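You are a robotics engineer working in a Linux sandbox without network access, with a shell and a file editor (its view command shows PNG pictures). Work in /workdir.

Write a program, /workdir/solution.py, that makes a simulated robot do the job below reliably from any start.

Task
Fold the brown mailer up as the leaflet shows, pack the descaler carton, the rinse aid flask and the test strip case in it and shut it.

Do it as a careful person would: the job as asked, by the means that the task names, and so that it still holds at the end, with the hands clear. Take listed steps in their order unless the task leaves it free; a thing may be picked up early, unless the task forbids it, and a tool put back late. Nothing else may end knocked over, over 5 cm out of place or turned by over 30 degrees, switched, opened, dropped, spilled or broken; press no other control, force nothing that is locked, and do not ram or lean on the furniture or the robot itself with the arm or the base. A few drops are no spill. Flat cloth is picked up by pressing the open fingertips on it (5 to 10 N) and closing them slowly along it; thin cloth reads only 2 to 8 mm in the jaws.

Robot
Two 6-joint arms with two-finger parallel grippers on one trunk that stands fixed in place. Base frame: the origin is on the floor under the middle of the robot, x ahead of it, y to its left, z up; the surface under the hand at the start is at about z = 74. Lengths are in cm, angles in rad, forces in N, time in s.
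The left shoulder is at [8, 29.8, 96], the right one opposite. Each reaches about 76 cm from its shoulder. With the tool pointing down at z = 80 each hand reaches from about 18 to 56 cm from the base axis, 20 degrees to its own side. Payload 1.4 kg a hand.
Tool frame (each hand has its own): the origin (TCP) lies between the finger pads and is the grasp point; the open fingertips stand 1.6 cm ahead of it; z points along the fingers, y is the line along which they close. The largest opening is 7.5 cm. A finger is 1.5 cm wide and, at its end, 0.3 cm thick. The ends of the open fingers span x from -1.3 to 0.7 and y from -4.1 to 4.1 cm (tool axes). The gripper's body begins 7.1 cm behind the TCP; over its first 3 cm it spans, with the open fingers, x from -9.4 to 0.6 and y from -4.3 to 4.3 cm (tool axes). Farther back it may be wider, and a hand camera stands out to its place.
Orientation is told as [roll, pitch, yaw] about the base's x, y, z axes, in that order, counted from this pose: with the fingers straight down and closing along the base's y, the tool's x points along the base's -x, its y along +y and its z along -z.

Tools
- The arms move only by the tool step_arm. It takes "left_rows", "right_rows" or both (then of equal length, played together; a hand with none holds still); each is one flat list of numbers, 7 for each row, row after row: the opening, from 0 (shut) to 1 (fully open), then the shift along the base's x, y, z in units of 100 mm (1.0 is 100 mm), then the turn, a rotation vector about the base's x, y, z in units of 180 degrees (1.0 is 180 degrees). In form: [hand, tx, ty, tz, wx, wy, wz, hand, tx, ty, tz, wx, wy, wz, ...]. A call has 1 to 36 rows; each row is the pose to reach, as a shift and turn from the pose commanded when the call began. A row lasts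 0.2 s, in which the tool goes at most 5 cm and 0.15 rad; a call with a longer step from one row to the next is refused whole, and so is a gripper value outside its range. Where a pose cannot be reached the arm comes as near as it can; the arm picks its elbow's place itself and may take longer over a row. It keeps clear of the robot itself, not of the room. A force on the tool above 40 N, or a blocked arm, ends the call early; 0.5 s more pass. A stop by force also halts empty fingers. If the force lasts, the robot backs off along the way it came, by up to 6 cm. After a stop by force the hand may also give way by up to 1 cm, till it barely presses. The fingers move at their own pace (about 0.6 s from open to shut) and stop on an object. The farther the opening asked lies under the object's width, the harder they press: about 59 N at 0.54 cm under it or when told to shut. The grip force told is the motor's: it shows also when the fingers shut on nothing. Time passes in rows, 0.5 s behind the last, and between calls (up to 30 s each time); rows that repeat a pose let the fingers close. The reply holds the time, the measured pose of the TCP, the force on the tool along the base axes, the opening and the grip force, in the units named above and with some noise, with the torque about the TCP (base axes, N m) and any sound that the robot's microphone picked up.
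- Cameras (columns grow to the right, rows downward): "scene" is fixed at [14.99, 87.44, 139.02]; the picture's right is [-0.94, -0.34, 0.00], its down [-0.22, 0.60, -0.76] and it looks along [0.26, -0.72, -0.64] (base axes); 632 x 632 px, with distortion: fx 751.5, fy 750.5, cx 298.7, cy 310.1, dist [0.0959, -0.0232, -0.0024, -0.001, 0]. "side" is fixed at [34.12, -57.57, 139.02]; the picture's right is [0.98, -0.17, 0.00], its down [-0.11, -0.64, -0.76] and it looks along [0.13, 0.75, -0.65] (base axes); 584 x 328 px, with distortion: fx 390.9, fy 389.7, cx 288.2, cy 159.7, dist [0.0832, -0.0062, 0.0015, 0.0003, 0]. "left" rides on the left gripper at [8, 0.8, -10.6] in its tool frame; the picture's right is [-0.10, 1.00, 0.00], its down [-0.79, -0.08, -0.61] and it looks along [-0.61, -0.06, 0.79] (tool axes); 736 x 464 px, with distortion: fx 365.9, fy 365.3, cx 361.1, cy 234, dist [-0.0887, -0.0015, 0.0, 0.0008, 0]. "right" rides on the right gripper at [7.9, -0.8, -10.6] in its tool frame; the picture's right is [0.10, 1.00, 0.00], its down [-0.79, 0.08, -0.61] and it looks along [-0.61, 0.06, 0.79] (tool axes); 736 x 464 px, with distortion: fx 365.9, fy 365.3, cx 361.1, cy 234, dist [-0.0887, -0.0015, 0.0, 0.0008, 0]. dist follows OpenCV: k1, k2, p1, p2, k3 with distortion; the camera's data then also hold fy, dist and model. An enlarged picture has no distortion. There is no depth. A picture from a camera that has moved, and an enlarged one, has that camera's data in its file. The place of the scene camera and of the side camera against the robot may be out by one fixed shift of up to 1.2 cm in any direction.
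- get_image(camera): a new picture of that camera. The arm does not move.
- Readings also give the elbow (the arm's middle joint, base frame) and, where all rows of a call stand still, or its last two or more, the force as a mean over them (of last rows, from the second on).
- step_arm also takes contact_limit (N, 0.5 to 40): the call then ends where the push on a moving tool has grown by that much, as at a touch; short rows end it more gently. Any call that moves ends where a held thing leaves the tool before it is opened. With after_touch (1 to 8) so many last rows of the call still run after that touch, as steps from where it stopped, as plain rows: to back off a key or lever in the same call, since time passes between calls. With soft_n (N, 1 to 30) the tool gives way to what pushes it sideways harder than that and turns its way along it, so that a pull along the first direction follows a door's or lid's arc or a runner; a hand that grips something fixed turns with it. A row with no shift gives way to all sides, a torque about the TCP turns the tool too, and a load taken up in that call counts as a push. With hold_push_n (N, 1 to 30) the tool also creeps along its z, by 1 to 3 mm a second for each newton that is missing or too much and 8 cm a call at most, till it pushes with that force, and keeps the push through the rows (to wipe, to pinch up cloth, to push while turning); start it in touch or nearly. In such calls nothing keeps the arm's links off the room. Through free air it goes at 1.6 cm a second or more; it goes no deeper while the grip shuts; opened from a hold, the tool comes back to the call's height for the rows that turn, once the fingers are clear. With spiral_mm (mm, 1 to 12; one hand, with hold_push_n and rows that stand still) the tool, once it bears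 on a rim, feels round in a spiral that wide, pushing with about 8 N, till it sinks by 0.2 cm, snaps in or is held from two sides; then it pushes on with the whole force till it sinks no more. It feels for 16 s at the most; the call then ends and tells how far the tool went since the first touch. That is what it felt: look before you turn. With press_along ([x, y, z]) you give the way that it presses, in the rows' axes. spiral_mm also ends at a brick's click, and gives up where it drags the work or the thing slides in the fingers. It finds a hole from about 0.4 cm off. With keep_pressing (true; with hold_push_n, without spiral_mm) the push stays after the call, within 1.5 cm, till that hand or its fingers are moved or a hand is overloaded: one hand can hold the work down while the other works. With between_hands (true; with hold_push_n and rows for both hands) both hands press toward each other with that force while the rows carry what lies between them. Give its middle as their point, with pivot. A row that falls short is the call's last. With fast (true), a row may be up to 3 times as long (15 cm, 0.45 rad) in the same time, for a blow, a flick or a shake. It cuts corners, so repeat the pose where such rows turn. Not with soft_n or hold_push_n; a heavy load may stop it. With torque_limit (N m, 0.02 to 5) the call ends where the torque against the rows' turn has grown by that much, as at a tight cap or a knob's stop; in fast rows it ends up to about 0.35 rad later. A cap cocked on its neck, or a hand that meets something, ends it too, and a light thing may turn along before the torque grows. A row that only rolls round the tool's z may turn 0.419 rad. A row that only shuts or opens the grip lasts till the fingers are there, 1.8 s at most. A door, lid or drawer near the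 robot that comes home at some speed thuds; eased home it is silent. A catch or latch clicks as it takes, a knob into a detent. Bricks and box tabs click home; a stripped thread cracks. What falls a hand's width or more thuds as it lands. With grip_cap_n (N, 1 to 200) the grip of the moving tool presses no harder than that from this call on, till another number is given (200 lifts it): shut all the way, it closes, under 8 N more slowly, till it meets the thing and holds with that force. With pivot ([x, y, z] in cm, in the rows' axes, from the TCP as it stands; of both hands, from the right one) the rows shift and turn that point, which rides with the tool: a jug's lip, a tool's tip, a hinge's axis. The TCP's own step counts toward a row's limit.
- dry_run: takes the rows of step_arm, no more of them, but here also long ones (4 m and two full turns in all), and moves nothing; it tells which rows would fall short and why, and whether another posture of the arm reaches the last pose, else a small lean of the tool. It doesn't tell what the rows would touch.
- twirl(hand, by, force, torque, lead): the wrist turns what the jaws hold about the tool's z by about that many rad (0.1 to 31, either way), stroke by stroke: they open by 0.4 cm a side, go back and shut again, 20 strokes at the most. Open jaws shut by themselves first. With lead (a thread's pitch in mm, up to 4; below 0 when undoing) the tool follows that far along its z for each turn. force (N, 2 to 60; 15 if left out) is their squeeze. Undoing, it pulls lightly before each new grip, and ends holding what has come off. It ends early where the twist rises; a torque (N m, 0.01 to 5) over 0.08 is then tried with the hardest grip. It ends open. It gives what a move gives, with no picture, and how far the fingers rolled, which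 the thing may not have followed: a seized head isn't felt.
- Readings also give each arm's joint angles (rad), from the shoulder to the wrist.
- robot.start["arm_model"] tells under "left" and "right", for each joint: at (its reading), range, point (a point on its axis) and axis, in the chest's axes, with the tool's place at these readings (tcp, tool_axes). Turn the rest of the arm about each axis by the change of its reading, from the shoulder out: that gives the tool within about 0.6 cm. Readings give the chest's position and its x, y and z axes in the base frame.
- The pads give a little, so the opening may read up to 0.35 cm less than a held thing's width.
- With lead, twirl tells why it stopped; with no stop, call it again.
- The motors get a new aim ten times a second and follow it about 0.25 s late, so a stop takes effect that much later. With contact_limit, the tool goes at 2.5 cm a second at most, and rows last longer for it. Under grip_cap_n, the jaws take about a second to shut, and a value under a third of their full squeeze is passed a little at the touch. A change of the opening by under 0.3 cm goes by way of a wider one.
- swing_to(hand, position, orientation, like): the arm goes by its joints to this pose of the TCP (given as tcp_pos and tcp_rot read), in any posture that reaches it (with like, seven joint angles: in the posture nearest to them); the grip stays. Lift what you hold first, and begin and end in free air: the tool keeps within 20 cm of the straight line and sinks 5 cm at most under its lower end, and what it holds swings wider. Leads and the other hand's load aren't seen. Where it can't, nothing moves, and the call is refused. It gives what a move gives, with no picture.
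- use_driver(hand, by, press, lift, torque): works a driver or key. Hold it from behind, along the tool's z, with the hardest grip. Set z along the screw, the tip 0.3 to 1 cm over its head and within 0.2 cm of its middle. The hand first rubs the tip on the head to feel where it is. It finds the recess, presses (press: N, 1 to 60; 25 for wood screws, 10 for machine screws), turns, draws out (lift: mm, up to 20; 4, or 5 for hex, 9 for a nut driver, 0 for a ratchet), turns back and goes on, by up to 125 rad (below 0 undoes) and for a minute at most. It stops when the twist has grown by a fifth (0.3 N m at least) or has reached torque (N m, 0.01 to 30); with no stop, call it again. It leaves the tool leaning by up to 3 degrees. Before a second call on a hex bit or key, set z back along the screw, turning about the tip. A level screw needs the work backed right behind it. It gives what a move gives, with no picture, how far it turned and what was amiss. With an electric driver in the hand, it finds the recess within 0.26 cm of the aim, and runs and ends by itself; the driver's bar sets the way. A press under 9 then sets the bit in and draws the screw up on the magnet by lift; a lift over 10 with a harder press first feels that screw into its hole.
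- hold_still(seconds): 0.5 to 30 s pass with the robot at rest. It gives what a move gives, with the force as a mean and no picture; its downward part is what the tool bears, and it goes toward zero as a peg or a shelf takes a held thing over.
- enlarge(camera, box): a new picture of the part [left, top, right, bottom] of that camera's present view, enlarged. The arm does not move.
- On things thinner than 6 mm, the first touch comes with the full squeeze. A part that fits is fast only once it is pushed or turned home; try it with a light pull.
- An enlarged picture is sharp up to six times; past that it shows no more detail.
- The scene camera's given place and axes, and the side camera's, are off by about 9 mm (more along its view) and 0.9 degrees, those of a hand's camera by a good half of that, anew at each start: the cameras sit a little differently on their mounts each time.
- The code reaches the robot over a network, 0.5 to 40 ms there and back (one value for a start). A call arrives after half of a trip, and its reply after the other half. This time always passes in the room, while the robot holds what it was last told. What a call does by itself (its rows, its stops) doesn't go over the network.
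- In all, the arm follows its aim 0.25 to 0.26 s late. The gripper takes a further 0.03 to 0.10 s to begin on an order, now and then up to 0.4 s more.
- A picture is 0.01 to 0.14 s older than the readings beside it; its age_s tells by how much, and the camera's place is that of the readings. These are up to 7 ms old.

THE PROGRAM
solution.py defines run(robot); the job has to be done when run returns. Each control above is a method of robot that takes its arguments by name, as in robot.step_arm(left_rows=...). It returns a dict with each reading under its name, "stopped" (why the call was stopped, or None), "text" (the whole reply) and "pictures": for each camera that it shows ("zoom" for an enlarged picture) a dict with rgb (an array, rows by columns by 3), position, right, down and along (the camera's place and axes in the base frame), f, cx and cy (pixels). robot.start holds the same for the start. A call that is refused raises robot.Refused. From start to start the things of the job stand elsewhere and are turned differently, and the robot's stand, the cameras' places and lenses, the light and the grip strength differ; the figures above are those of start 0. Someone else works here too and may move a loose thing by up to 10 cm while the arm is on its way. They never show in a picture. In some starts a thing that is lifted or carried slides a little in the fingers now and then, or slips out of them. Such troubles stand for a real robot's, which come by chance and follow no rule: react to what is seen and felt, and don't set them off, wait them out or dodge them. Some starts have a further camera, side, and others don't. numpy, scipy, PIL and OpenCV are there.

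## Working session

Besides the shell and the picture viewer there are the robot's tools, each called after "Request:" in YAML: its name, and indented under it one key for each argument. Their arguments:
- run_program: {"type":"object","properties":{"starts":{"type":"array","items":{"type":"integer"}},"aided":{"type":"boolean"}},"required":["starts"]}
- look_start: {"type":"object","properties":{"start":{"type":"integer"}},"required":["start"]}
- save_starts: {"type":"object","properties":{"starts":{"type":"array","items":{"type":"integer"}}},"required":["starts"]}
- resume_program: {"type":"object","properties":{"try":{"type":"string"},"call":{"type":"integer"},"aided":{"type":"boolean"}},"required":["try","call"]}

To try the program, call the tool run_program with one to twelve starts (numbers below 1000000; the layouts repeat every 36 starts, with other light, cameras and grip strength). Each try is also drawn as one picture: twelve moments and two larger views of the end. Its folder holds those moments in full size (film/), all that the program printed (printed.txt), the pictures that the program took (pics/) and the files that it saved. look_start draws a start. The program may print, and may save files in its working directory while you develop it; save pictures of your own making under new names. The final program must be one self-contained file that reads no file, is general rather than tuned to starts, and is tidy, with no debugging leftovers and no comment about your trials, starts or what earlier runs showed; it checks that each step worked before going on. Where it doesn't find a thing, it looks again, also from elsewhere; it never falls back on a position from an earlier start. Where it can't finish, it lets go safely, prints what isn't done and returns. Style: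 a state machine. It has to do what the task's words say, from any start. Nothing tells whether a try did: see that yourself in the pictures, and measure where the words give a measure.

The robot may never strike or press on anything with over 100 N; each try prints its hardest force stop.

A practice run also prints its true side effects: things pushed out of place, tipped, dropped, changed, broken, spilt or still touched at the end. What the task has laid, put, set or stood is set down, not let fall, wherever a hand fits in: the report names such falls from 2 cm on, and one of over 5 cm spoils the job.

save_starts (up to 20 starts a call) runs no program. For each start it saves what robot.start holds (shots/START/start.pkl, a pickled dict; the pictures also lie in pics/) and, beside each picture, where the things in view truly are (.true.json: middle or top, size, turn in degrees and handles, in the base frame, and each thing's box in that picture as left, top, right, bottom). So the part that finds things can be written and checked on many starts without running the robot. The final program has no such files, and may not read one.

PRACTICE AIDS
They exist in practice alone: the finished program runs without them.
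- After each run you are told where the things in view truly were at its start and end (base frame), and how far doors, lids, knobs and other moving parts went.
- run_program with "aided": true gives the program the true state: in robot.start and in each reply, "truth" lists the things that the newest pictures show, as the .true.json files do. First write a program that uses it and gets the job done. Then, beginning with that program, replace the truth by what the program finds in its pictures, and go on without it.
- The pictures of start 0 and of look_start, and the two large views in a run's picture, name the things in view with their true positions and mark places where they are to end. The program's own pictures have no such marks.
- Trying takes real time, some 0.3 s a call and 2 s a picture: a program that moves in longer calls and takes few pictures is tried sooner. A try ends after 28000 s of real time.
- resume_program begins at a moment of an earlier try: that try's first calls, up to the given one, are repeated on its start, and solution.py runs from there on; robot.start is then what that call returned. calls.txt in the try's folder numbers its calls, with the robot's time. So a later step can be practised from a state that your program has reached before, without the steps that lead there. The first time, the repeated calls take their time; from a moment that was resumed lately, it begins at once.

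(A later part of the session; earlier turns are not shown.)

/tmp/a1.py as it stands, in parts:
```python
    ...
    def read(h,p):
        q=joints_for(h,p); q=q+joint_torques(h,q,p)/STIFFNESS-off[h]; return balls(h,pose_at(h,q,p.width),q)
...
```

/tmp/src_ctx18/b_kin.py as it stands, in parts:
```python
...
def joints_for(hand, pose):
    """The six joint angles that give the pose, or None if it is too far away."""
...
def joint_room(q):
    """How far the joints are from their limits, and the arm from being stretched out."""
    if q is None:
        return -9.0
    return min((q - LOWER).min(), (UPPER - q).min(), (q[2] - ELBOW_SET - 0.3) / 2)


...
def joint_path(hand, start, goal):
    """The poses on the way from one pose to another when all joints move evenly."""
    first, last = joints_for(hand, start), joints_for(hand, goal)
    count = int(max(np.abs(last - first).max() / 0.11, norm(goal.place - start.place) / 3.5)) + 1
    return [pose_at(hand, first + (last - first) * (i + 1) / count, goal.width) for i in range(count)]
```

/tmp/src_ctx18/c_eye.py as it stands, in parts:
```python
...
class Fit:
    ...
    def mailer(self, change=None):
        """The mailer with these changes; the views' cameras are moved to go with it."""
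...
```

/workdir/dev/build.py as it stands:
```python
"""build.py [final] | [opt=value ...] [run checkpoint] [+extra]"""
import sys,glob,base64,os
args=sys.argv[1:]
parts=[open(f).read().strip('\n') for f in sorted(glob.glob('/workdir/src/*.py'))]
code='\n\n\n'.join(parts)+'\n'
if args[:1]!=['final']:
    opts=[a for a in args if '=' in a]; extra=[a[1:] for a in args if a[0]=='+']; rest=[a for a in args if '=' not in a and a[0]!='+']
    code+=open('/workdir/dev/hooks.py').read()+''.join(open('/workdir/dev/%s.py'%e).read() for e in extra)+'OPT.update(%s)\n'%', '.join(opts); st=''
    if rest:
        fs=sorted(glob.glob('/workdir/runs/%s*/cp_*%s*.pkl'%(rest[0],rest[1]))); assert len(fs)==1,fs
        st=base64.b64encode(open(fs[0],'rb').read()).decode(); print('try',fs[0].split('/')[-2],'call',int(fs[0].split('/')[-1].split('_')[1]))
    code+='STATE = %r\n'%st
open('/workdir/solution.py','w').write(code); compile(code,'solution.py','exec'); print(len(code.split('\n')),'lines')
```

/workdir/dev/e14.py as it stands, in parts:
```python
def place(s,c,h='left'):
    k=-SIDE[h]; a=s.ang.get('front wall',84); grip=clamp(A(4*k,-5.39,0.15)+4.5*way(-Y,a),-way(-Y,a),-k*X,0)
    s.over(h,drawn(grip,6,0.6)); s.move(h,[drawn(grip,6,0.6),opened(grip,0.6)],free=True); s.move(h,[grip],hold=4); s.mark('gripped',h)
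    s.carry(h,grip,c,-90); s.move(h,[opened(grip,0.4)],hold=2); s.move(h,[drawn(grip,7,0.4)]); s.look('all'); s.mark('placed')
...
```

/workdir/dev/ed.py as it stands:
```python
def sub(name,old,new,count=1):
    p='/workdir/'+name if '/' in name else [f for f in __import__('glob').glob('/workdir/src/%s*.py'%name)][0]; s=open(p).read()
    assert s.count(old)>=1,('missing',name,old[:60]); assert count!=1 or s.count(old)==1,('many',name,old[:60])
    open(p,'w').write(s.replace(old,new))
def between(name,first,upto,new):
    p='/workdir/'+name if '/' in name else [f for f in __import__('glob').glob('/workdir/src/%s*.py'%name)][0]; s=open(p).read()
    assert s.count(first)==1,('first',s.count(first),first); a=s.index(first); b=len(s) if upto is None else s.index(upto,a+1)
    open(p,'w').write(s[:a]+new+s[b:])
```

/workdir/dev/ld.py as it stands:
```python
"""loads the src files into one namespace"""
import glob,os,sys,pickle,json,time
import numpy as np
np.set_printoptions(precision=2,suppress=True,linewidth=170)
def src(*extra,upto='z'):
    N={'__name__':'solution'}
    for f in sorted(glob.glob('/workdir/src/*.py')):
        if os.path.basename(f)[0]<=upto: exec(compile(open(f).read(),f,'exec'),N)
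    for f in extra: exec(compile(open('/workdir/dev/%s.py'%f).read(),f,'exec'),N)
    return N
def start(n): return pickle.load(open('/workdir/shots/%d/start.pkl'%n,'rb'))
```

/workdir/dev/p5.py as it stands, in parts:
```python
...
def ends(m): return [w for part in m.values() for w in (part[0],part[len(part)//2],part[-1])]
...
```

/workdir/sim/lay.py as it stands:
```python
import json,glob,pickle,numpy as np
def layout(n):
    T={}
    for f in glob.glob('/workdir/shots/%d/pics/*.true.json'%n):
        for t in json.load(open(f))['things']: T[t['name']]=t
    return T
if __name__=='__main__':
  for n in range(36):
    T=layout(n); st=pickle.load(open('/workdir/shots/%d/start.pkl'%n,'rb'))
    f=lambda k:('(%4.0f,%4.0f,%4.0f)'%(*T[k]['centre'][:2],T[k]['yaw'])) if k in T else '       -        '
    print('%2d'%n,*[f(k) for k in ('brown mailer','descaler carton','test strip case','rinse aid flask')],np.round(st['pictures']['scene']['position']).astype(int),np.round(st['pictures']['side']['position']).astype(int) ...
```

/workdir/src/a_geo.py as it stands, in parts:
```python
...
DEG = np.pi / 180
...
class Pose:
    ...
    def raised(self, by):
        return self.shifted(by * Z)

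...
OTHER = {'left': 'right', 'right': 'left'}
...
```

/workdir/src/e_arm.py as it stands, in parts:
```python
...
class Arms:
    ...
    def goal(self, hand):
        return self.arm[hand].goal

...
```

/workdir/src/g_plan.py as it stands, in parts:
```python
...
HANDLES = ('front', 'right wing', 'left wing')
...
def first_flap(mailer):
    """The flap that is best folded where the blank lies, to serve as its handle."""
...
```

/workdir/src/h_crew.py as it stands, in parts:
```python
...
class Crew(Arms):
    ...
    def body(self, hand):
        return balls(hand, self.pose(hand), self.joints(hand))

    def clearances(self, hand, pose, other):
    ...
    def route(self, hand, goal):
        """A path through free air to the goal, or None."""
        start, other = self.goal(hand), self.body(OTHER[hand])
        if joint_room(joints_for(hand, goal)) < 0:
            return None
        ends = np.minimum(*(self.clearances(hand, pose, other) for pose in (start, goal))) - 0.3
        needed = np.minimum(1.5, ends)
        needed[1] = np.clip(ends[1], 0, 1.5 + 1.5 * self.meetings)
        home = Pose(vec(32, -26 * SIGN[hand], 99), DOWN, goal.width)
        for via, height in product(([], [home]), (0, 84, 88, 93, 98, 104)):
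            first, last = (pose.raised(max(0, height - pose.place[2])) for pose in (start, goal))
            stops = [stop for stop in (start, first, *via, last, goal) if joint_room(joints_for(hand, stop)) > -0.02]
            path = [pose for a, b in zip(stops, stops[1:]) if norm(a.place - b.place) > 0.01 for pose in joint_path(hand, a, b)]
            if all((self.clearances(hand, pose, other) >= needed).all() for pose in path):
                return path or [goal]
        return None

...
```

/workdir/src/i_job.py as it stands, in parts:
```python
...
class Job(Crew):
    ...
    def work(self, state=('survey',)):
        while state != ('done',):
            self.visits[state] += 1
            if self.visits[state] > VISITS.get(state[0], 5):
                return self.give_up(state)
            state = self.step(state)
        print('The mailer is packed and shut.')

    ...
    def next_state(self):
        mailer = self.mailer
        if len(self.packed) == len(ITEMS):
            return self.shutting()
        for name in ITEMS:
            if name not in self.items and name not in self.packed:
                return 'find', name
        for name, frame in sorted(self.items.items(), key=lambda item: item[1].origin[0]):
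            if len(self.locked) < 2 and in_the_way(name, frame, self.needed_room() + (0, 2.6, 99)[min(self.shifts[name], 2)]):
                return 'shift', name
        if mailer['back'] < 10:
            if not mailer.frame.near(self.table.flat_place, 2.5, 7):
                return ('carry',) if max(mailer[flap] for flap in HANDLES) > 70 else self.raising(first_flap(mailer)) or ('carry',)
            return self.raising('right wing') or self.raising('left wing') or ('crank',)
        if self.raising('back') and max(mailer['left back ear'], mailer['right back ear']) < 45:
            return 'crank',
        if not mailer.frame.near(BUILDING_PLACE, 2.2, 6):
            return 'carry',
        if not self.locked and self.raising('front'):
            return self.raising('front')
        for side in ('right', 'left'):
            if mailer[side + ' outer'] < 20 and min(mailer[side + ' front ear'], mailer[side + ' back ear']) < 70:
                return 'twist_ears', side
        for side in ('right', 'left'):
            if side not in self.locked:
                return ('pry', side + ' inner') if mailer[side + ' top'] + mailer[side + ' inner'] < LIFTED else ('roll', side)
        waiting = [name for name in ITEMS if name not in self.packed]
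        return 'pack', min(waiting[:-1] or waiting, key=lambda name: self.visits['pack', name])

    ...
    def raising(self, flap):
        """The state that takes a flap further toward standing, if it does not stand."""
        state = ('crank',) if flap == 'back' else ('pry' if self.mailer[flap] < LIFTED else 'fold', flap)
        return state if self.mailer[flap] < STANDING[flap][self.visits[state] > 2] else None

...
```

```bash
cd /workdir; cp -r src /tmp/src_ctx19; sim/run - <<'E'
from ed import *
sub('i',"""                return ('carry',) if max(mailer[flap] for flap in HANDLES) > 70 else self.raising(first_flap(mailer)) or ('carry',)
""","""                flap = first_flap(mailer)
                return self.raising(flap) if mailer[flap] < 70 and self.raising(flap) else ('carry',)
""")
E
cat > /tmp/d28.py <<'E'
import sys; sys.argv=['x']
exec(open('/workdir/dev/ideal.py').read())
class D(Ideal):
    def route(s,hand,goal):
        p=super().route(hand,goal)
        if p is None and s.laden:
            other=s.body(OTHER[hand])
            print('NOWAY',hand,'start',s.goal(hand).place,s.clearances(hand,s.goal(hand),other),'goal',goal.place,s.clearances(hand,goal,other))
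            print(joints_for(hand,s.goal(hand))/DEG,joints_for(hand,goal)/DEG, s.mailer.frame.origin)
            for h in (0,84,88,93):
                first,last=(pose.raised(max(0,h-pose.place[2])) for pose in (s.goal(hand),goal))
                print(h,[joint_room(joints_for(hand,x)) for x in (first,last)])
                for pose in joint_path(hand,first,last)[::3]: print('  ',pose.place,s.clearances(hand,pose,other))
        return p
np.set_printoptions(precision=1,suppress=True,linewidth=200)
j=D(28); j.work()
E
sim/run /tmp/d28.py | head -70; sim/run dev/ideal.py 14 17
```

```text
NOWAY left start [ 26.6 -11.7  79.4] [ 2.1  8.6  5.7  9.5  0.9 27.7] goal [38.3 18.1 79.4] [ 2.5 40.6 17.4  9.5  0.9 13.8]
[ 64.5  52.2  70.9  47.9  85.7 -25.2] [ 22.5  28.1 113.1  34.9  80.8 -67.2] [37.8  0.  74. ]
0 [np.float64(0.34831176707868805), np.float64(0.7173329495382761)]
   [29.2 -9.1 79.5] [-0.5 11.6  8.3  9.6  1.  24.8]
   [35.2 -0.4 79.7] [ 0.1 22.1 14.3  9.8  1.2 18. ]
   [38.2  9.  79.7] [-1.7 31.7 17.3  9.7  1.2 14.3]
   [38.3 18.1 79.4] [ 2.5 40.6 17.4  9.5  0.9 13.8]
84 [np.float64(0.3055366814937466), np.float64(0.6818969338780639)]
   [29.2 -9.1 84.2] [-0.2 10.4  9.2 14.2  5.7 24.8]
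   [35.2 -0.4 84.5] [ 1.  20.6 15.  14.5  6.  18. ]
   [38.2  9.  84.4] [-0.7 31.2 17.9 14.5  5.9 14.3]
   [38.3 18.1 84. ] [ 3.  40.2 17.9 14.1  5.5 13.8]
88 [np.float64(0.24791448029988053), np.float64(0.6117209861578807)]
   [29.2 -9.1 88.2] [ 3.   9.3 11.2 18.3  9.7 24.8]
   [35.2 -0.4 88.6] [ 4.  19.9 16.5 18.7 10.1 18. ]
   [38.2  9.  88.5] [ 3.1 30.2 19.2 18.6 10.  14.3]
   [38.3 18.1 88. ] [ 5.1 39.  19.1 18.1  9.5 13.8]
93 [np.float64(0.13493194345780726), np.float64(0.422333672962117)]
   [29.2 -9.2 93.3] [ 7.8  9.3 13.1 23.4 14.8 24.8]
   [35.3 -0.5 93.8] [ 8.9 19.3 19.  23.9 15.3 17.9]
   [38.3  8.9 93.7] [ 7.5 28.9 21.8 23.8 15.2 14.2]
   [38.3 18.1 93. ] [ 9.  38.  21.5 23.1 14.5 13.8]
NOWAY left start [ 26.6 -11.7  79.4] [ 2.1 15.4  5.7  9.5  0.9 27.7] goal [38.3 18.1 79.4] [ 2.5 43.7 17.4  9.5  0.9 13.8]
[ 64.5  52.2  70.9  47.9  85.7 -25.2] [ 22.5  28.1 113.1  34.9  80.8 -67.2] [37.8  0.  74. ]
0 [np.float64(0.34831176707868805), np.float64(0.7173329495382761)]
   [29.2 -9.1 79.5] [-0.5 18.9  8.3  9.6  1.  24.8]
   [35.2 -0.4 79.7] [ 0.1 28.8 14.3  9.8  1.2 18. ]
   [38.2  9.  79.7] [-1.7 37.6 17.3  9.7  1.2 14.3]
   [38.3 18.1 79.4] [ 2.5 43.7 17.4  9.5  0.9 13.8]
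84 [np.float64(0.3055366814937466), np.float64(0.6818969338780639)]
   [29.2 -9.1 84.2] [-0.2 18.5  9.2 14.2  5.7 24.8]
   [35.2 -0.4 84.5] [ 1.  28.5 15.  14.5  6.  18. ]
   [38.2  9.  84.4] [-0.7 37.3 17.9 14.5  5.9 14.3]
   [38.3 18.1 84. ] [ 3.  43.7 17.9 14.1  5.5 13.8]
88 [np.float64(0.24791448029988053), np.float64(0.6117209861578807)]
   [29.2 -9.1 88.2] [ 3.  18.2 11.2 18.3  9.7 24.8]
   [35.2 -0.4 88.6] [ 4.  27.5 16.5 18.7 10.1 18. ]
   [38.2  9.  88.5] [ 3.1 36.1 19.2 18.6 10.  14.3]
   [38.3 18.1 88. ] [ 5.1 43.3 19.1 18.1  9.5 13.8]
93 [np.float64(0.13493194345780726), np.float64(0.422333672962117)]
   [29.2 -9.2 93.3] [ 7.8 16.5 13.1 23.4 14.8 24.8]
   [35.3 -0.5 93.8] [ 8.9 26.3 19.  23.9 15.3 17.9]
   [38.3  8.9 93.7] [ 7.5 35.  21.8 23.8 15.2 14.2]
   [38.3 18.1 93. ] [ 9.  42.4 21.5 23.1 14.5 13.8]
pack descaler carton: the left hand finds no way
The mailer is packed and shut.
14 surve shift.raf RW carry F carry LW crank SIDES pack.tsc pack.dc pack.tsc shift.tsc pack.tsc pack.raf LID t793 cpu18 | OK; 
17 surve shift.raf shift.dc shift.tsc RW carry F carry LW crank SIDES PACK LID t823 cpu20 | OK; 
```

```bash
cd /workdir; sim/run - <<'E'
from ed import *
sub('h',"""        for via, height in product(([], [home]), (0, 84, 88, 93, 98, 104)):
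""","""        for beside, via, height in product((1.5, 0.3), ([], [home]), (0, 84, 88, 93, 98, 104)):
            needed[0] = min(beside, ends[0])
""")
E
sim/run dev/ideal.py 28; python3 dev/build.py fine="['crank']"
```

```text
28 surve shift.tsc F carry RW LW crank SIDES PACK LID t765 cpu10 | OK; 
2704 lines
```

Request:
run_program:
  starts: [5,6,10,13,14,17]
  aided: true

```text
start 5: the program ran to its end; ended at 1027 s after 681 calls; force stops 0; side effects: none; picture: runs/077_start5/film.png
truly, at the start (base frame, cm): brown mailer middle [42.0, -16.5, 74.1], turned -94.0 degrees; descaler carton middle [52.0, -37.9, 74.9], turned 28.0 degrees; brown mailer inside top [42.4, -16.5, 74.3], turned -94.0 degrees; rinse aid flask middle [65.3, 17.0, 75.0], turned -40.0 degrees; test strip case middle [64.9, -38.4, 74.8], turned 87.0 degrees; brown mailer right front ear middle [32.5, -27.7, 74.1], turned to -0.0 degrees (shut 90.0, open 0.0); brown mailer left front ear middle [34.2, -4.0, 74.1], turned to -0.0 degrees (shut 90.0, open 0.0); brown mailer right outer wall middle [41.1, -29.8, 74.1], turned to -0.0 degrees (shut 90.0, open 0.0); brown mailer right wall top middle [40.8, -33.5, 74.1], turned to 0.0 degrees (shut 90.0, open 0.0); brown mailer right inner wall middle [40.5, -37.2, 74.1], turned to 0.0 degrees (shut 90.0, open 0.0); brown mailer front wall middle [33.2, -15.8, 74.1], turned to 0.0 degrees (shut 90.0, open 0.0); brown mailer left outer wall middle [43.0, -3.2, 74.1], turned to -0.0 degrees (shut 90.0, open 0.0); brown mailer left wall top middle [43.3, 0.6, 74.1], turned to 0.0 degrees (shut 90.0, open 0.0); brown mailer left inner wall middle [43.6, 4.3, 74.1], turned to 0.0 degrees (shut 90.0, open 0.0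); brown mailer right back ear middle [49.9, -29.0, 74.1], turned to 0.0 degrees (shut 90.0, open 0.0); brown mailer back wall middle [50.9, -17.1, 74.1], turned to -0.0 degrees (shut 90.0, open 0.0)
truly, at the end (base frame, cm): brown mailer middle [38.3, 6.7, 74.1], turned -9.0 degrees; descaler carton middle [38.4, 7.2, 75.2], turned 171.0 degrees; brown mailer inside top [38.3, 7.1, 74.3], turned -9.0 degrees; rinse aid flask middle [39.0, 7.4, 78.7], turned -7.0 degrees; test strip case middle [38.2, 7.3, 76.9], turned 171.0 degrees; brown mailer left wall top middle [28.9, 8.2, 81.1], turned to 82.3 degrees (shut 90.0, open 0.0); brown mailer left back ear middle [29.4, 11.3, 77.5], turned to 89.5 degrees (shut 90.0, open 0.0); brown mailer left lid wing middle [30.3, 8.5, 78.3], turned to 101.5 degrees (shut 90.0, open 0.0); brown mailer lid middle [38.3, 7.1, 80.8], turned to 94.3 degrees (shut 90.0, open 0.0); brown mailer back wall middle [39.2, 12.1, 77.6], turned to 88.2 degrees (shut 90.0, open 0.0); brown mailer left inner wall middle [29.2, 8.2, 77.7], turned to 97.0 degrees (shut 90.0, open 0.0); brown mailer left outer wall middle [28.5, 8.3, 77.6], turned to 89.6 degrees (shut 90.0, open 0.0); brown mailer left front ear middle [28.3, 5.0, 77.7], turned to 89.5 degrees (shut 90.0, open 0.0); brown mailer right wall top middle [47.7, 5.2, 81.1], turned to 85.1 degrees (shut 90.0, open 0.0); brown mailer tuck flap middle [37.5, 1.8, 77.5], turned to 84.9 degrees (shut 90.0, open 0.0); brown mailer front wall middle [37.3, 1.1, 77.6], turned to 85.0 degrees (shut 90.0, open 0.0)
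truly, parts that move: brown mailer right front ear turns from 90 (shut) to 0 (open) degrees: -0 at the start, -9.3 to 154.8 on the way, 89.4 at the end; brown mailer left front ear turns from 90 (shut) to 0 (open) degrees: -0 at the start, -9.3 to 155.4 on the way, 89.5 at the end; brown mailer right outer wall turns from 90 (shut) to 0 (open) degrees: -0 at the start, -0.5 to 90.4 on the way, 89.6 at the end; brown mailer right wall top turns from 90 (shut) to 0 (open) degrees: 0 at the start, -0.9 to 99.2 on the way, 85.1 at the end; brown mailer right inner wall turns from 90 (shut) to 0 (open) degrees: 0 at the start, 0 to 108.3 on the way, 94.2 at the end; brown mailer front wall turns from 90 (shut) to 0 (open) degrees: 0 at the start, 0 to 139.6 on the way, 85 at the end; brown mailer left outer wall turns from 90 (shut) to 0 (open) degrees: -0 at the start, -2.1 to 90.4 on the way, 89.6 at the end; brown mailer left wall top turns from 90 (shut) to 0 (open) degrees: 0 at the start, -1.2 to 98.4 on the way, 82.3 at the end
shift rinse aid flask: the rinse aid flask lies elsewhere now
tuck_in: the pinch on the lid does not hold
tuck_in: the pinch on the lid does not hold
tuck_in: the pinch on the lid does not hold
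The mailer is packed and shut.
surve@0 shift.raf@53 ! shift.raf@67 pry.f@89 pry.f@115 pry.f@139 fold.f@162 carry@217 pry.rw@240 fold.rw@261 pry.lw@308 fold.lw@331 crank@378 twist.r@430 twist.l@503 pry.ri@576 roll.r@594 pry.li@652 roll.l@675 pack.tsc@732 pack.dc@732 pack.tsc@764 shift.tsc@764 drag.tsc@764 pack.tsc@780 pack.raf@804 carry@834 creas@856 tuck_@884 ! tuck_@923 ! tuck_@958 ! press@982 end t1027

start 6: the program ran to its end; ended at 1108 s after 728 calls; force stops 0; side effects: none; picture: runs/077_start6/film.png
truly, at the start (base frame, cm): brown mailer middle [33.0, 20.6, 74.1], turned -132.0 degrees; descaler carton middle [33.8, -8.5, 74.9], turned 7.0 degrees; brown mailer inside top [33.3, 20.4, 74.3], turned -132.0 degrees; rinse aid flask middle [34.0, 48.2, 75.0], turned -6.0 degrees; test strip case middle [51.6, -11.7, 74.8], turned -180.0 degrees; brown mailer left front ear middle [34.6, 35.3, 74.1], turned to -0.0 degrees (shut 90.0, open 0.0); brown mailer front wall middle [26.5, 26.6, 74.1], turned to 0.0 degrees (shut 90.0, open 0.0); brown mailer left outer wall middle [42.0, 30.5, 74.1], turned to -0.0 degrees (shut 90.0, open 0.0); brown mailer left wall top middle [44.5, 33.3, 74.1], turned to 0.0 degrees (shut 90.0, open 0.0); brown mailer right back ear middle [31.5, 6.0, 74.1], turned to 0.0 degrees (shut 90.0, open 0.0); brown mailer right inner wall middle [19.1, 5.2, 74.1], turned to -0.0 degrees (shut 90.0, open 0.0); brown mailer right wall top middle [21.6, 8.0, 74.1], turned to -0.0 degrees (shut 90.0, open 0.0); brown mailer left inner wall middle [47.0, 36.1, 74.1], turned to 0.0 degrees (shut 90.0, open 0.0); brown mailer right lid wing middle [38.5, 0.5, 74.1], turned to 0.0 degrees (shut 90.0, open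 0.0); brown mailer right outer wall middle [24.1, 10.8, 74.1], turned to -0.0 degrees (shut 90.0, open 0.0); brown mailer left back ear middle [47.5, 23.6, 74.1], turned to 0.0 degrees (shut 90.0, open 0.0)
truly, at the end (base frame, cm): brown mailer middle [40.4, 5.0, 74.1], turned -12.0 degrees; descaler carton middle [40.3, 5.3, 75.2], turned 168.0 degrees; rinse aid flask middle [41.4, 5.2, 78.7], turned -10.0 degrees; test strip case middle [40.3, 5.3, 76.9], turned 167.0 degrees; brown mailer left wall top middle [31.0, 6.9, 81.1], turned to 82.6 degrees (shut 90.0, open 0.0); brown mailer left back ear middle [31.7, 10.1, 77.7], turned to 89.4 degrees (shut 90.0, open 0.0); brown mailer left lid wing middle [32.5, 7.5, 78.3], turned to 101.1 degrees (shut 90.0, open 0.0); brown mailer left outer wall middle [30.7, 6.9, 77.6], turned to 89.6 degrees (shut 90.0, open 0.0); brown mailer left inner wall middle [31.4, 6.8, 77.7], turned to 96.8 degrees (shut 90.0, open 0.0); brown mailer lid middle [40.5, 5.7, 80.8], turned to 97.5 degrees (shut 90.0, open 0.0); brown mailer back wall middle [41.5, 10.5, 77.6], turned to 85.0 degrees (shut 90.0, open 0.0); brown mailer left front ear middle [30.4, 3.5, 77.7], turned to 89.4 degrees (shut 90.0, open 0.0); brown mailer tuck flap middle [39.4, 0.3, 77.5], turned to 81.4 degrees (shut 90.0, open 0.0); brown mailer right wall top middle [49.7, 3.0, 81.1], turned to 83.7 degrees (shut 90.0, open 0.0); brown mailer front wall middle [39.2, -0.7, 77.5], turned to 83.3 degrees (shut 90.0, open 0.0); brown mailer right lid wing middle [48.8, 4.1, 78.3], turned to 95.8 degrees (shut 90.0, open 0.0)
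truly, parts that move: brown mailer left front ear turns from 90 (shut) to 0 (open) degrees: -0 at the start, -17.6 to 155.1 on the way, 89.4 at the end; brown mailer front wall turns from 90 (shut) to 0 (open) degrees: 0 at the start, 0 to 143 on the way, 83.3 at the end; brown mailer left outer wall turns from 90 (shut) to 0 (open) degrees: -0 at the start, -4.8 to 90.4 on the way, 89.6 at the end; brown mailer left wall top turns from 90 (shut) to 0 (open) degrees: 0 at the start, -1.1 to 100.2 on the way, 82.6 at the end; brown mailer right back ear turns from 90 (shut) to 0 (open) degrees: 0 at the start, -27.9 to 150.1 on the way, 89.4 at the end; brown mailer right inner wall turns from 90 (shut) to 0 (open) degrees: -0 at the start, -0.1 to 111.7 on the way, 95.7 at the end; brown mailer right wall top turns from 90 (shut) to 0 (open) degrees: -0 at the start, -1.1 to 100 on the way, 83.7 at the end; brown mailer left inner wall turns from 90 (shut) to 0 (open) degrees: 0 at the start, 0 to 105.5 on the way, 96.8 at the end
shift descaler carton: the descaler carton lies elsewhere now
shift descaler carton: the descaler carton lies elsewhere now
carry: an arm fell short
pack test strip case: the test strip case lies elsewhere now
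pack rinse aid flask: the rinse aid flask is not under the hand
The mailer is packed and shut.
surve@0 shift.dc@58 ! shift.dc@72 ! shift.dc@80 shift.tsc@116 pry.f@146 pry.f@173 fold.f@198 carry@262 ! carry@279 pry.rw@303 fold.rw@327 pry.lw@374 fold.lw@397 crank@452 carry@506 twist.r@528 twist.l@604 pry.ri@679 roll.r@699 pry.li@753 roll.l@775 pack.tsc@832 ! pack.dc@847 pack.tsc@878 pack.raf@912 ! find.raf@918 pack.raf@931 carry@960 creas@982 creas@1011 tuck_@1040 end t1108

start 10: the program ran to its end; ended at 1102 s after 726 calls; force stops 2, the hardest at 40 N; side effects: none; picture: runs/077_start10/film.png
truly, at the start (base frame, cm): brown mailer middle [29.0, 6.7, 74.1], turned -83.0 degrees; descaler carton middle [28.5, -24.9, 74.9], turned 146.0 degrees; brown mailer inside top [29.3, 6.8, 74.3], turned -83.0 degrees; rinse aid flask middle [46.2, 30.4, 75.0], turned -116.0 degrees; test strip case middle [42.8, -18.0, 74.8], turned -68.0 degrees; brown mailer right wall top middle [31.1, -10.2, 74.1], turned to 0.0 degrees (shut 90.0, open 0.0); brown mailer right inner wall middle [31.6, -13.9, 74.1], turned to 0.0 degrees (shut 90.0, open 0.0); brown mailer right outer wall middle [30.6, -6.5, 74.1], turned to -0.0 degrees (shut 90.0, open 0.0); brown mailer right front ear middle [21.8, -6.2, 74.1], turned to -0.0 degrees (shut 90.0, open 0.0); brown mailer right back ear middle [39.1, -3.9, 74.1], turned to 0.0 degrees (shut 90.0, open 0.0); brown mailer back wall middle [37.7, 7.9, 74.1], turned to -0.0 degrees (shut 90.0, open 0.0); brown mailer left outer wall middle [27.3, 19.9, 74.1], turned to -0.0 degrees (shut 90.0, open 0.0); brown mailer left back ear middle [36.1, 19.6, 74.1], turned to 0.0 degrees (shut 90.0, open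 0.0); brown mailer left wall top middle [26.8, 23.7, 74.1], turned to 0.0 degrees (shut 90.0, open 0.0); brown mailer front wall middle [20.2, 5.6, 74.1], turned to 0.0 degrees (shut 90.0, open 0.0); brown mailer left front ear middle [18.8, 17.4, 74.1], turned to -0.0 degrees (shut 90.0, open 0.0)
truly, at the end (base frame, cm): brown mailer middle [38.1, 4.3, 74.1], turned -11.0 degrees; descaler carton middle [38.0, 4.5, 76.8], turned -13.0 degrees; brown mailer inside top [38.2, 4.7, 74.3], turned -11.0 degrees; test strip case middle [38.2, 4.3, 75.1], turned 168.0 degrees; brown mailer left wall top middle [28.7, 6.2, 81.1], turned to 81.8 degrees (shut 90.0, open 0.0); brown mailer left back ear middle [29.3, 9.1, 77.4], turned to 89.5 degrees (shut 90.0, open 0.0); brown mailer left lid wing middle [30.1, 6.1, 78.3], turned to 102.7 degrees (shut 90.0, open 0.0); brown mailer back wall middle [39.1, 9.5, 77.6], turned to 90.5 degrees (shut 90.0, open 0.0); brown mailer lid middle [38.1, 4.4, 80.8], turned to 92.1 degrees (shut 90.0, open 0.0); brown mailer left inner wall middle [29.1, 6.1, 77.8], turned to 97.5 degrees (shut 90.0, open 0.0); brown mailer left outer wall middle [28.4, 6.2, 77.6], turned to 89.6 degrees (shut 90.0, open 0.0); brown mailer left front ear middle [28.1, 2.8, 77.7], turned to 89.6 degrees (shut 90.0, open 0.0); brown mailer right wall top middle [47.4, 2.4, 81.1], turned to 83.1 degrees (shut 90.0, open 0.0); brown mailer tuck flap middle [37.1, -0.7, 77.5], turned to 87.3 degrees (shut 90.0, open 0.0); brown mailer front wall middle [36.9, -1.4, 77.5], turned to 82.8 degrees (shut 90.0, open 0.0); brown mailer right back ear middle [48.0, 5.3, 77.4], turned to 89.5 degrees (shut 90.0, open 0.0)
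truly, parts that move: brown mailer right wall top turns from 90 (shut) to 0 (open) degrees: 0 at the start, -1.4 to 100.5 on the way, 83.1 at the end; brown mailer right inner wall turns from 90 (shut) to 0 (open) degrees: 0 at the start, 0 to 111.5 on the way, 96.2 at the end; brown mailer right outer wall turns from 90 (shut) to 0 (open) degrees: -0 at the start, -6.3 to 90.4 on the way, 89.6 at the end; brown mailer right front ear turns from 90 (shut) to 0 (open) degrees: -0 at the start, -24.1 to 155.4 on the way, 89.8 at the end; brown mailer right back ear turns from 90 (shut) to 0 (open) degrees: 0 at the start, -25.5 to 149.1 on the way, 89.5 at the end; brown mailer back wall turns from 90 (shut) to 0 (open) degrees: -0 at the start, -0.1 to 145.8 on the way, 90.5 at the end; brown mailer left outer wall turns from 90 (shut) to 0 (open) degrees: -0 at the start, -7.5 to 90.4 on the way, 89.6 at the end; brown mailer left back ear turns from 90 (shut) to 0 (open) degrees: 0 at the start, -25.5 to 149.3 on the way, 89.5 at the end
shift rinse aid flask: the rinse aid flask is not under the hand
pry front: an arm was stopped
pry front: an arm was stopped
The mailer is packed and shut.
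surve@0 shift.dc@58 shift.tsc@85 shift.raf@113 ! find.raf@123 shift.raf@132 pry.lw@158 fold.lw@181 carry@238 pry.rw@258 fold.rw@282 fold.lw@334 crank@382 carry@436 pry.f@458 ! pry.f@477 ! pry.f@496 fold.f@518 twist.r@578 twist.l@652 pry.ri@729 roll.r@751 pry.li@806 roll.l@829 pack.tsc@890 pack.dc@922 pack.raf@952 carry@987 creas@1011 tuck_@1038 end t1102

start 13: the program ran to its end; ended at 1095 s after 718 calls; force stops 1, the hardest at 40 N; side effects: none; picture: runs/077_start13/film.png
truly, at the start (base frame, cm): brown mailer middle [31.9, 0.5, 74.1], turned -106.0 degrees; descaler carton middle [33.0, -30.4, 74.9], turned 86.0 degrees; brown mailer inside top [32.2, 0.4, 74.3], turned -106.0 degrees; rinse aid flask middle [53.9, 22.6, 75.0], turned -38.0 degrees; test strip case middle [52.5, -23.0, 74.8], turned 13.0 degrees; brown mailer left outer wall middle [35.6, 13.3, 74.1], turned to -0.0 degrees (shut 90.0, open 0.0); brown mailer right inner wall middle [26.0, -19.5, 74.1], turned to 0.0 degrees (shut 90.0, open 0.0); brown mailer left front ear middle [26.9, 14.4, 74.1], turned to -0.0 degrees (shut 90.0, open 0.0); brown mailer right wall top middle [27.0, -15.9, 74.1], turned to 0.0 degrees (shut 90.0, open 0.0); brown mailer left wall top middle [36.7, 16.9, 74.1], turned to 0.0 degrees (shut 90.0, open 0.0); brown mailer front wall middle [23.4, 3.0, 74.1], turned to 0.0 degrees (shut 90.0, open 0.0); brown mailer right back ear middle [36.9, -13.4, 74.1], turned to 0.0 degrees (shut 90.0, open 0.0); brown mailer left back ear middle [43.6, 9.4, 74.1], turned to 0.0 degrees (shut 90.0, open 0.0); brown mailer right outer wall middle [28.1, -12.3, 74.1], turned to -0.0 degrees (shut 90.0, open 0.0); brown mailer back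 wall middle [40.4, -2.0, 74.1], turned to -0.0 degrees (shut 90.0, open 0.0); brown mailer left inner wall middle [37.7, 20.5, 74.1], turned to 0.0 degrees (shut 90.0, open 0.0)
truly, at the end (base frame, cm): brown mailer middle [39.2, 4.8, 74.1], turned -12.0 degrees; descaler carton middle [38.8, 5.6, 76.8], turned 168.0 degrees; brown mailer inside top [39.3, 5.2, 74.3], turned -12.0 degrees; rinse aid flask middle [38.4, 5.6, 78.7], turned 169.0 degrees; test strip case middle [39.3, 5.2, 75.1], turned 169.0 degrees; brown mailer left wall top middle [29.9, 6.7, 81.1], turned to 83.4 degrees (shut 90.0, open 0.0); brown mailer left back ear middle [30.5, 9.8, 77.6], turned to 89.5 degrees (shut 90.0, open 0.0); brown mailer left lid wing middle [31.3, 7.0, 78.3], turned to 101.1 degrees (shut 90.0, open 0.0); brown mailer lid middle [39.3, 5.2, 80.8], turned to 94.8 degrees (shut 90.0, open 0.0); brown mailer back wall middle [40.3, 10.2, 77.6], turned to 87.7 degrees (shut 90.0, open 0.0); brown mailer left inner wall middle [30.2, 6.6, 77.7], turned to 96.0 degrees (shut 90.0, open 0.0); brown mailer left outer wall middle [29.5, 6.8, 77.6], turned to 89.6 degrees (shut 90.0, open 0.0); brown mailer left front ear middle [29.2, 3.5, 77.6], turned to 89.5 degrees (shut 90.0, open 0.0); brown mailer right wall top middle [48.5, 2.9, 81.1], turned to 84.1 degrees (shut 90.0, open 0.0); brown mailer tuck flap middle [38.2, -0.1, 77.5], turned to 84.4 degrees (shut 90.0, open 0.0); brown mailer front wall middle [38.1, -0.7, 77.6], turned to 86.3 degrees (shut 90.0, open 0.0)
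truly, parts that move: brown mailer left outer wall turns from 90 (shut) to 0 (open) degrees: -0 at the start, -2.8 to 90.4 on the way, 89.6 at the end; brown mailer right inner wall turns from 90 (shut) to 0 (open) degrees: 0 at the start, 0 to 110 on the way, 95.2 at the end; brown mailer left front ear turns from 90 (shut) to 0 (open) degrees: -0 at the start, -23.8 to 155 on the way, 89.5 at the end; brown mailer right wall top turns from 90 (shut) to 0 (open) degrees: 0 at the start, -1 to 98.7 on the way, 84.1 at the end; brown mailer left wall top turns from 90 (shut) to 0 (open) degrees: 0 at the start, -1.1 to 98.5 on the way, 83.4 at the end; brown mailer front wall turns from 90 (shut) to 0 (open) degrees: 0 at the start, 0 to 145.2 on the way, 86.3 at the end; brown mailer right back ear turns from 90 (shut) to 0 (open) degrees: 0 at the start, -16.9 to 149.7 on the way, 89.5 at the end; brown mailer left back ear turns from 90 (shut) to 0 (open) degrees: 0 at the start, -16.9 to 149.6 on the way, 89.5 at the end
fold front: an arm was stopped
tuck_in: the pinch on the lid does not hold
The mailer is packed and shut.
surve@0 shift.dc@58 shift.raf@88 shift.tsc@115 pry.rw@136 fold.rw@165 carry@218 pry.lw@241 fold.lw@261 crank@312 crank@366 carry@422 pry.f@441 fold.f@462 ! fold.f@493 twist.r@550 twist.l@628 pry.ri@702 roll.r@725 pry.li@785 roll.l@806 pack.tsc@863 pack.dc@894 pack.raf@926 carry@956 creas@980 tuck_@1006 ! press@1048 end t1095

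start 14: the program ran to its end; ended at 253 s after 167 calls; force stops 0; side effects: none; picture: runs/077_start14/film.png
truly, at the start (base frame, cm): brown mailer middle [54.8, -8.6, 74.1], turned 56.0 degrees; descaler carton middle [40.0, -39.2, 74.9], turned -177.0 degrees; brown mailer inside top [54.5, -8.4, 74.3], turned 56.0 degrees; rinse aid flask middle [54.9, 28.8, 75.0], turned -37.0 degrees; test strip case middle [72.6, -19.0, 74.8], turned 13.0 degrees; brown mailer tuck flap middle [33.3, 5.7, 74.1], turned to -0.0 degrees (shut 90.0, open 0.0); brown mailer lid middle [40.2, 1.1, 74.1], turned to -0.0 degrees (shut 90.0, open 0.0); brown mailer left inner wall middle [43.3, -25.9, 74.1], turned to 0.0 degrees (shut 90.0, open 0.0); brown mailer right lid wing middle [46.5, 10.5, 74.1], turned to 0.0 degrees (shut 90.0, open 0.0); brown mailer left wall top middle [45.3, -22.8, 74.1], turned to 0.0 degrees (shut 90.0, open 0.0); brown mailer left back ear middle [41.0, -13.7, 74.1], turned to 0.0 degrees (shut 90.0, open 0.0); brown mailer left lid wing middle [34.0, -8.3, 74.1], turned to 0.0 degrees (shut 90.0, open 0.0); brown mailer left outer wall middle [47.4, -19.7, 74.1], turned to -0.0 degrees (shut 90.0, open 0.0); brown mailer back wall middle [47.5, -3.7, 74.1], turned to -0.0 degrees (shut 90.0, open 0.0); brown mailer right back ear middle [54.2, 6.1, 74.1], turned to 0.0 degrees (shut 90.0, open 0.0); brown mailer left front ear middle [55.5, -23.3, 74.1], turned to -0.0 degrees (shut 90.0, open 0.0)
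truly, at the end (base frame, cm): brown mailer middle [46.3, -3.4, 74.1], turned -23.0 degrees; descaler carton middle [40.0, -39.2, 74.9], turned -177.0 degrees; brown mailer inside top [46.5, -3.1, 74.3], turned -23.0 degrees; rinse aid flask middle [54.9, 30.5, 75.0], turned 5.0 degrees; test strip case middle [72.6, -19.0, 74.8], turned 13.0 degrees; brown mailer right lid wing middle [60.6, 9.5, 76.7], turned to 102.3 degrees (shut 90.0, open 0.0); brown mailer lid middle [53.1, 12.7, 74.2], turned to 0.2 degrees (shut 90.0, open 0.0); brown mailer tuck flap middle [56.3, 20.4, 74.2], turned to 0.3 degrees (shut 90.0, open 0.0); brown mailer back wall middle [49.7, 4.7, 74.1], turned to -0.0 degrees (shut 90.0, open 0.0); brown mailer right back ear middle [60.6, 0.0, 74.2], turned to 0.2 degrees (shut 90.0, open 0.0); brown mailer left lid wing middle [42.7, 17.1, 74.2], turned to 0.5 degrees (shut 90.0, open 0.0); brown mailer left back ear middle [38.7, 9.2, 74.2], turned to 0.6 degrees (shut 90.0, open 0.0); brown mailer right outer wall middle [58.6, -8.6, 74.2], turned to 0.0 degrees (shut 90.0, open 0.0); brown mailer right wall top middle [62.0, -10.1, 74.2], turned to 0.0 degrees (shut 90.0, open 0.0); brown mailer right inner wall middle [65.5, -11.5, 74.2], turned to 0.0 degrees (shut 90.0, open 0.0); brown mailer left outer wall middle [34.0, 1.7, 74.1], turned to -0.0 degrees (shut 90.0, open 0.0)
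truly, parts that move: brown mailer tuck flap turns from 90 (shut) to 0 (open) degrees: -0 at the start, -0 to 0.3 on the way, 0.3 at the end; brown mailer lid turns from 90 (shut) to 0 (open) degrees: -0 at the start, -0.1 to 0.2 on the way, 0.2 at the end; brown mailer left inner wall turns from 90 (shut) to 0 (open) degrees: 0 at the start, 0 to 0 on the way, -0 at the end; brown mailer right lid wing turns from 90 (shut) to 0 (open) degrees: 0 at the start, 0 to 172 on the way, 102.3 at the end; brown mailer left wall top turns from 90 (shut) to 0 (open) degrees: 0 at the start, 0 to 0 on the way, -0 at the end; brown mailer left back ear turns from 90 (shut) to 0 (open) degrees: 0 at the start, 0 to 0.6 on the way, 0.6 at the end; brown mailer left lid wing turns from 90 (shut) to 0 (open) degrees: 0 at the start, 0 to 0.5 on the way, 0.5 at the end; brown mailer left outer wall turns from 90 (shut) to 0 (open) degrees: -0 at the start, -0 to 0.4 on the way, -0 at the end
pry front: the left hand finds no way
pry front: the left hand finds no way
pry front: the left hand finds no way
pry front: the left hand finds no way
pry front: the left hand finds no way
pry front: the left hand finds no way
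pry front: the left hand finds no way
Not done: the step "pry front" keeps failing. Not packed: test strip case, descaler carton, rinse aid flask. The mailer is not shut.
surve@0 shift.raf@55 pry.rw@82 fold.rw@105 carry@155 pry.f@176 ! pry.f@187 ! pry.f@199 ! pry.f@210 ! pry.f@221 ! pry.f@231 ! pry.f@242 ! end t253

start 17: the program ran to its end; ended at 1097 s after 740 calls; force stops 4, the hardest at 40 N; side effects: none; picture: runs/077_start17/film.png
truly, at the start (base frame, cm): brown mailer middle [51.5, 5.4, 74.1], turned 60.0 degrees; descaler carton middle [43.2, -28.7, 74.9], turned -20.0 degrees; brown mailer inside top [51.2, 5.6, 74.3], turned 60.0 degrees; rinse aid flask middle [38.4, 37.2, 75.0], turned -66.0 degrees; test strip case middle [53.6, -18.5, 74.8], turned 168.0 degrees; brown mailer tuck flap middle [29.1, 18.3, 74.1], turned to -0.0 degrees (shut 90.0, open 0.0); brown mailer lid middle [36.3, 14.2, 74.1], turned to -0.0 degrees (shut 90.0, open 0.0); brown mailer left lid wing middle [30.7, 4.4, 74.1], turned to 0.0 degrees (shut 90.0, open 0.0); brown mailer back wall middle [43.9, 9.8, 74.1], turned to -0.0 degrees (shut 90.0, open 0.0); brown mailer left inner wall middle [41.1, -12.6, 74.1], turned to 0.0 degrees (shut 90.0, open 0.0); brown mailer right lid wing middle [42.0, 23.9, 74.1], turned to 0.0 degrees (shut 90.0, open 0.0); brown mailer left wall top middle [43.0, -9.4, 74.1], turned to 0.0 degrees (shut 90.0, open 0.0); brown mailer left back ear middle [38.0, -0.6, 74.1], turned to 0.0 degrees (shut 90.0, open 0.0); brown mailer left outer wall middle [44.9, -6.2, 74.1], turned to -0.0 degrees (shut 90.0, open 0.0); brown mailer right back ear middle [50.0, 20.0, 74.1], turned to 0.0 degrees (shut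 90.0, open 0.0); brown mailer left front ear middle [53.1, -9.3, 74.1], turned to -0.0 degrees (shut 90.0, open 0.0)
truly, at the end (base frame, cm): brown mailer middle [39.3, 8.5, 74.1], turned -14.0 degrees; descaler carton middle [39.7, 9.1, 76.8], turned 165.0 degrees; brown mailer inside top [39.3, 8.9, 74.3], turned -14.0 degrees; rinse aid flask middle [40.2, 8.6, 78.7], turned -15.0 degrees; test strip case middle [39.2, 8.9, 75.1], turned -18.0 degrees; brown mailer left wall top middle [30.0, 10.8, 81.1], turned to 81.2 degrees (shut 90.0, open 0.0); brown mailer left back ear middle [30.7, 13.8, 77.5], turned to 89.5 degrees (shut 90.0, open 0.0); brown mailer left lid wing middle [31.4, 10.9, 78.3], turned to 101.7 degrees (shut 90.0, open 0.0); brown mailer left inner wall middle [30.4, 10.7, 77.8], turned to 98.1 degrees (shut 90.0, open 0.0); brown mailer left outer wall middle [29.7, 10.9, 77.6], turned to 89.6 degrees (shut 90.0, open 0.0); brown mailer lid middle [39.3, 8.8, 80.8], turned to 93.8 degrees (shut 90.0, open 0.0); brown mailer back wall middle [40.6, 13.9, 77.6], turned to 88.7 degrees (shut 90.0, open 0.0); brown mailer left front ear middle [29.2, 7.4, 77.7], turned to 89.8 degrees (shut 90.0, open 0.0); brown mailer tuck flap middle [38.1, 3.7, 77.5], turned to 85.4 degrees (shut 90.0, open 0.0); brown mailer right wall top middle [48.5, 6.3, 81.1], turned to 82.5 degrees (shut 90.0, open 0.0); brown mailer front wall middle [37.9, 2.9, 77.5], turned to 82.6 degrees (shut 90.0, open 0.0)
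truly, parts that move: brown mailer tuck flap turns from 90 (shut) to 0 (open) degrees: -0 at the start, -0 to 114.6 on the way, 85.4 at the end; brown mailer lid turns from 90 (shut) to 0 (open) degrees: -0 at the start, -140 to 93.8 on the way, 93.8 at the end; brown mailer left lid wing turns from 90 (shut) to 0 (open) degrees: 0 at the start, 0 to 172 on the way, 101.7 at the end; brown mailer back wall turns from 90 (shut) to 0 (open) degrees: -0 at the start, -0.1 to 147.1 on the way, 88.7 at the end; brown mailer left inner wall turns from 90 (shut) to 0 (open) degrees: 0 at the start, 0 to 113.8 on the way, 98.1 at the end; brown mailer right lid wing turns from 90 (shut) to 0 (open) degrees: 0 at the start, 0 to 172 on the way, 96.5 at the end; brown mailer left wall top turns from 90 (shut) to 0 (open) degrees: 0 at the start, -4 to 99.7 on the way, 81.2 at the end; brown mailer left back ear turns from 90 (shut) to 0 (open) degrees: 0 at the start, -27.9 to 149.6 on the way, 89.5 at the end
pry right wing: an arm was stopped
pry front: an arm was stopped
pry left inner: an arm was stopped
roll left: an arm was stopped
tuck_in: the pinch on the lid does not hold
The mailer is packed and shut.
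surve@0 shift.raf@57 shift.dc@83 shift.tsc@107 pry.rw@132 ! fold.rw@156 carry@208 pry.f@235 ! pry.f@257 fold.f@280 carry@345 pry.lw@365 fold.lw@385 crank@436 twist.r@487 twist.l@566 pry.ri@640 roll.r@662 pry.li@718 ! pry.li@738 pry.li@760 roll.l@781 ! roll.l@811 pack.tsc@871 pack.dc@903 pack.raf@936 carry@965 creas@989 tuck_@1017 ! tuck_@1054 end t1097
```

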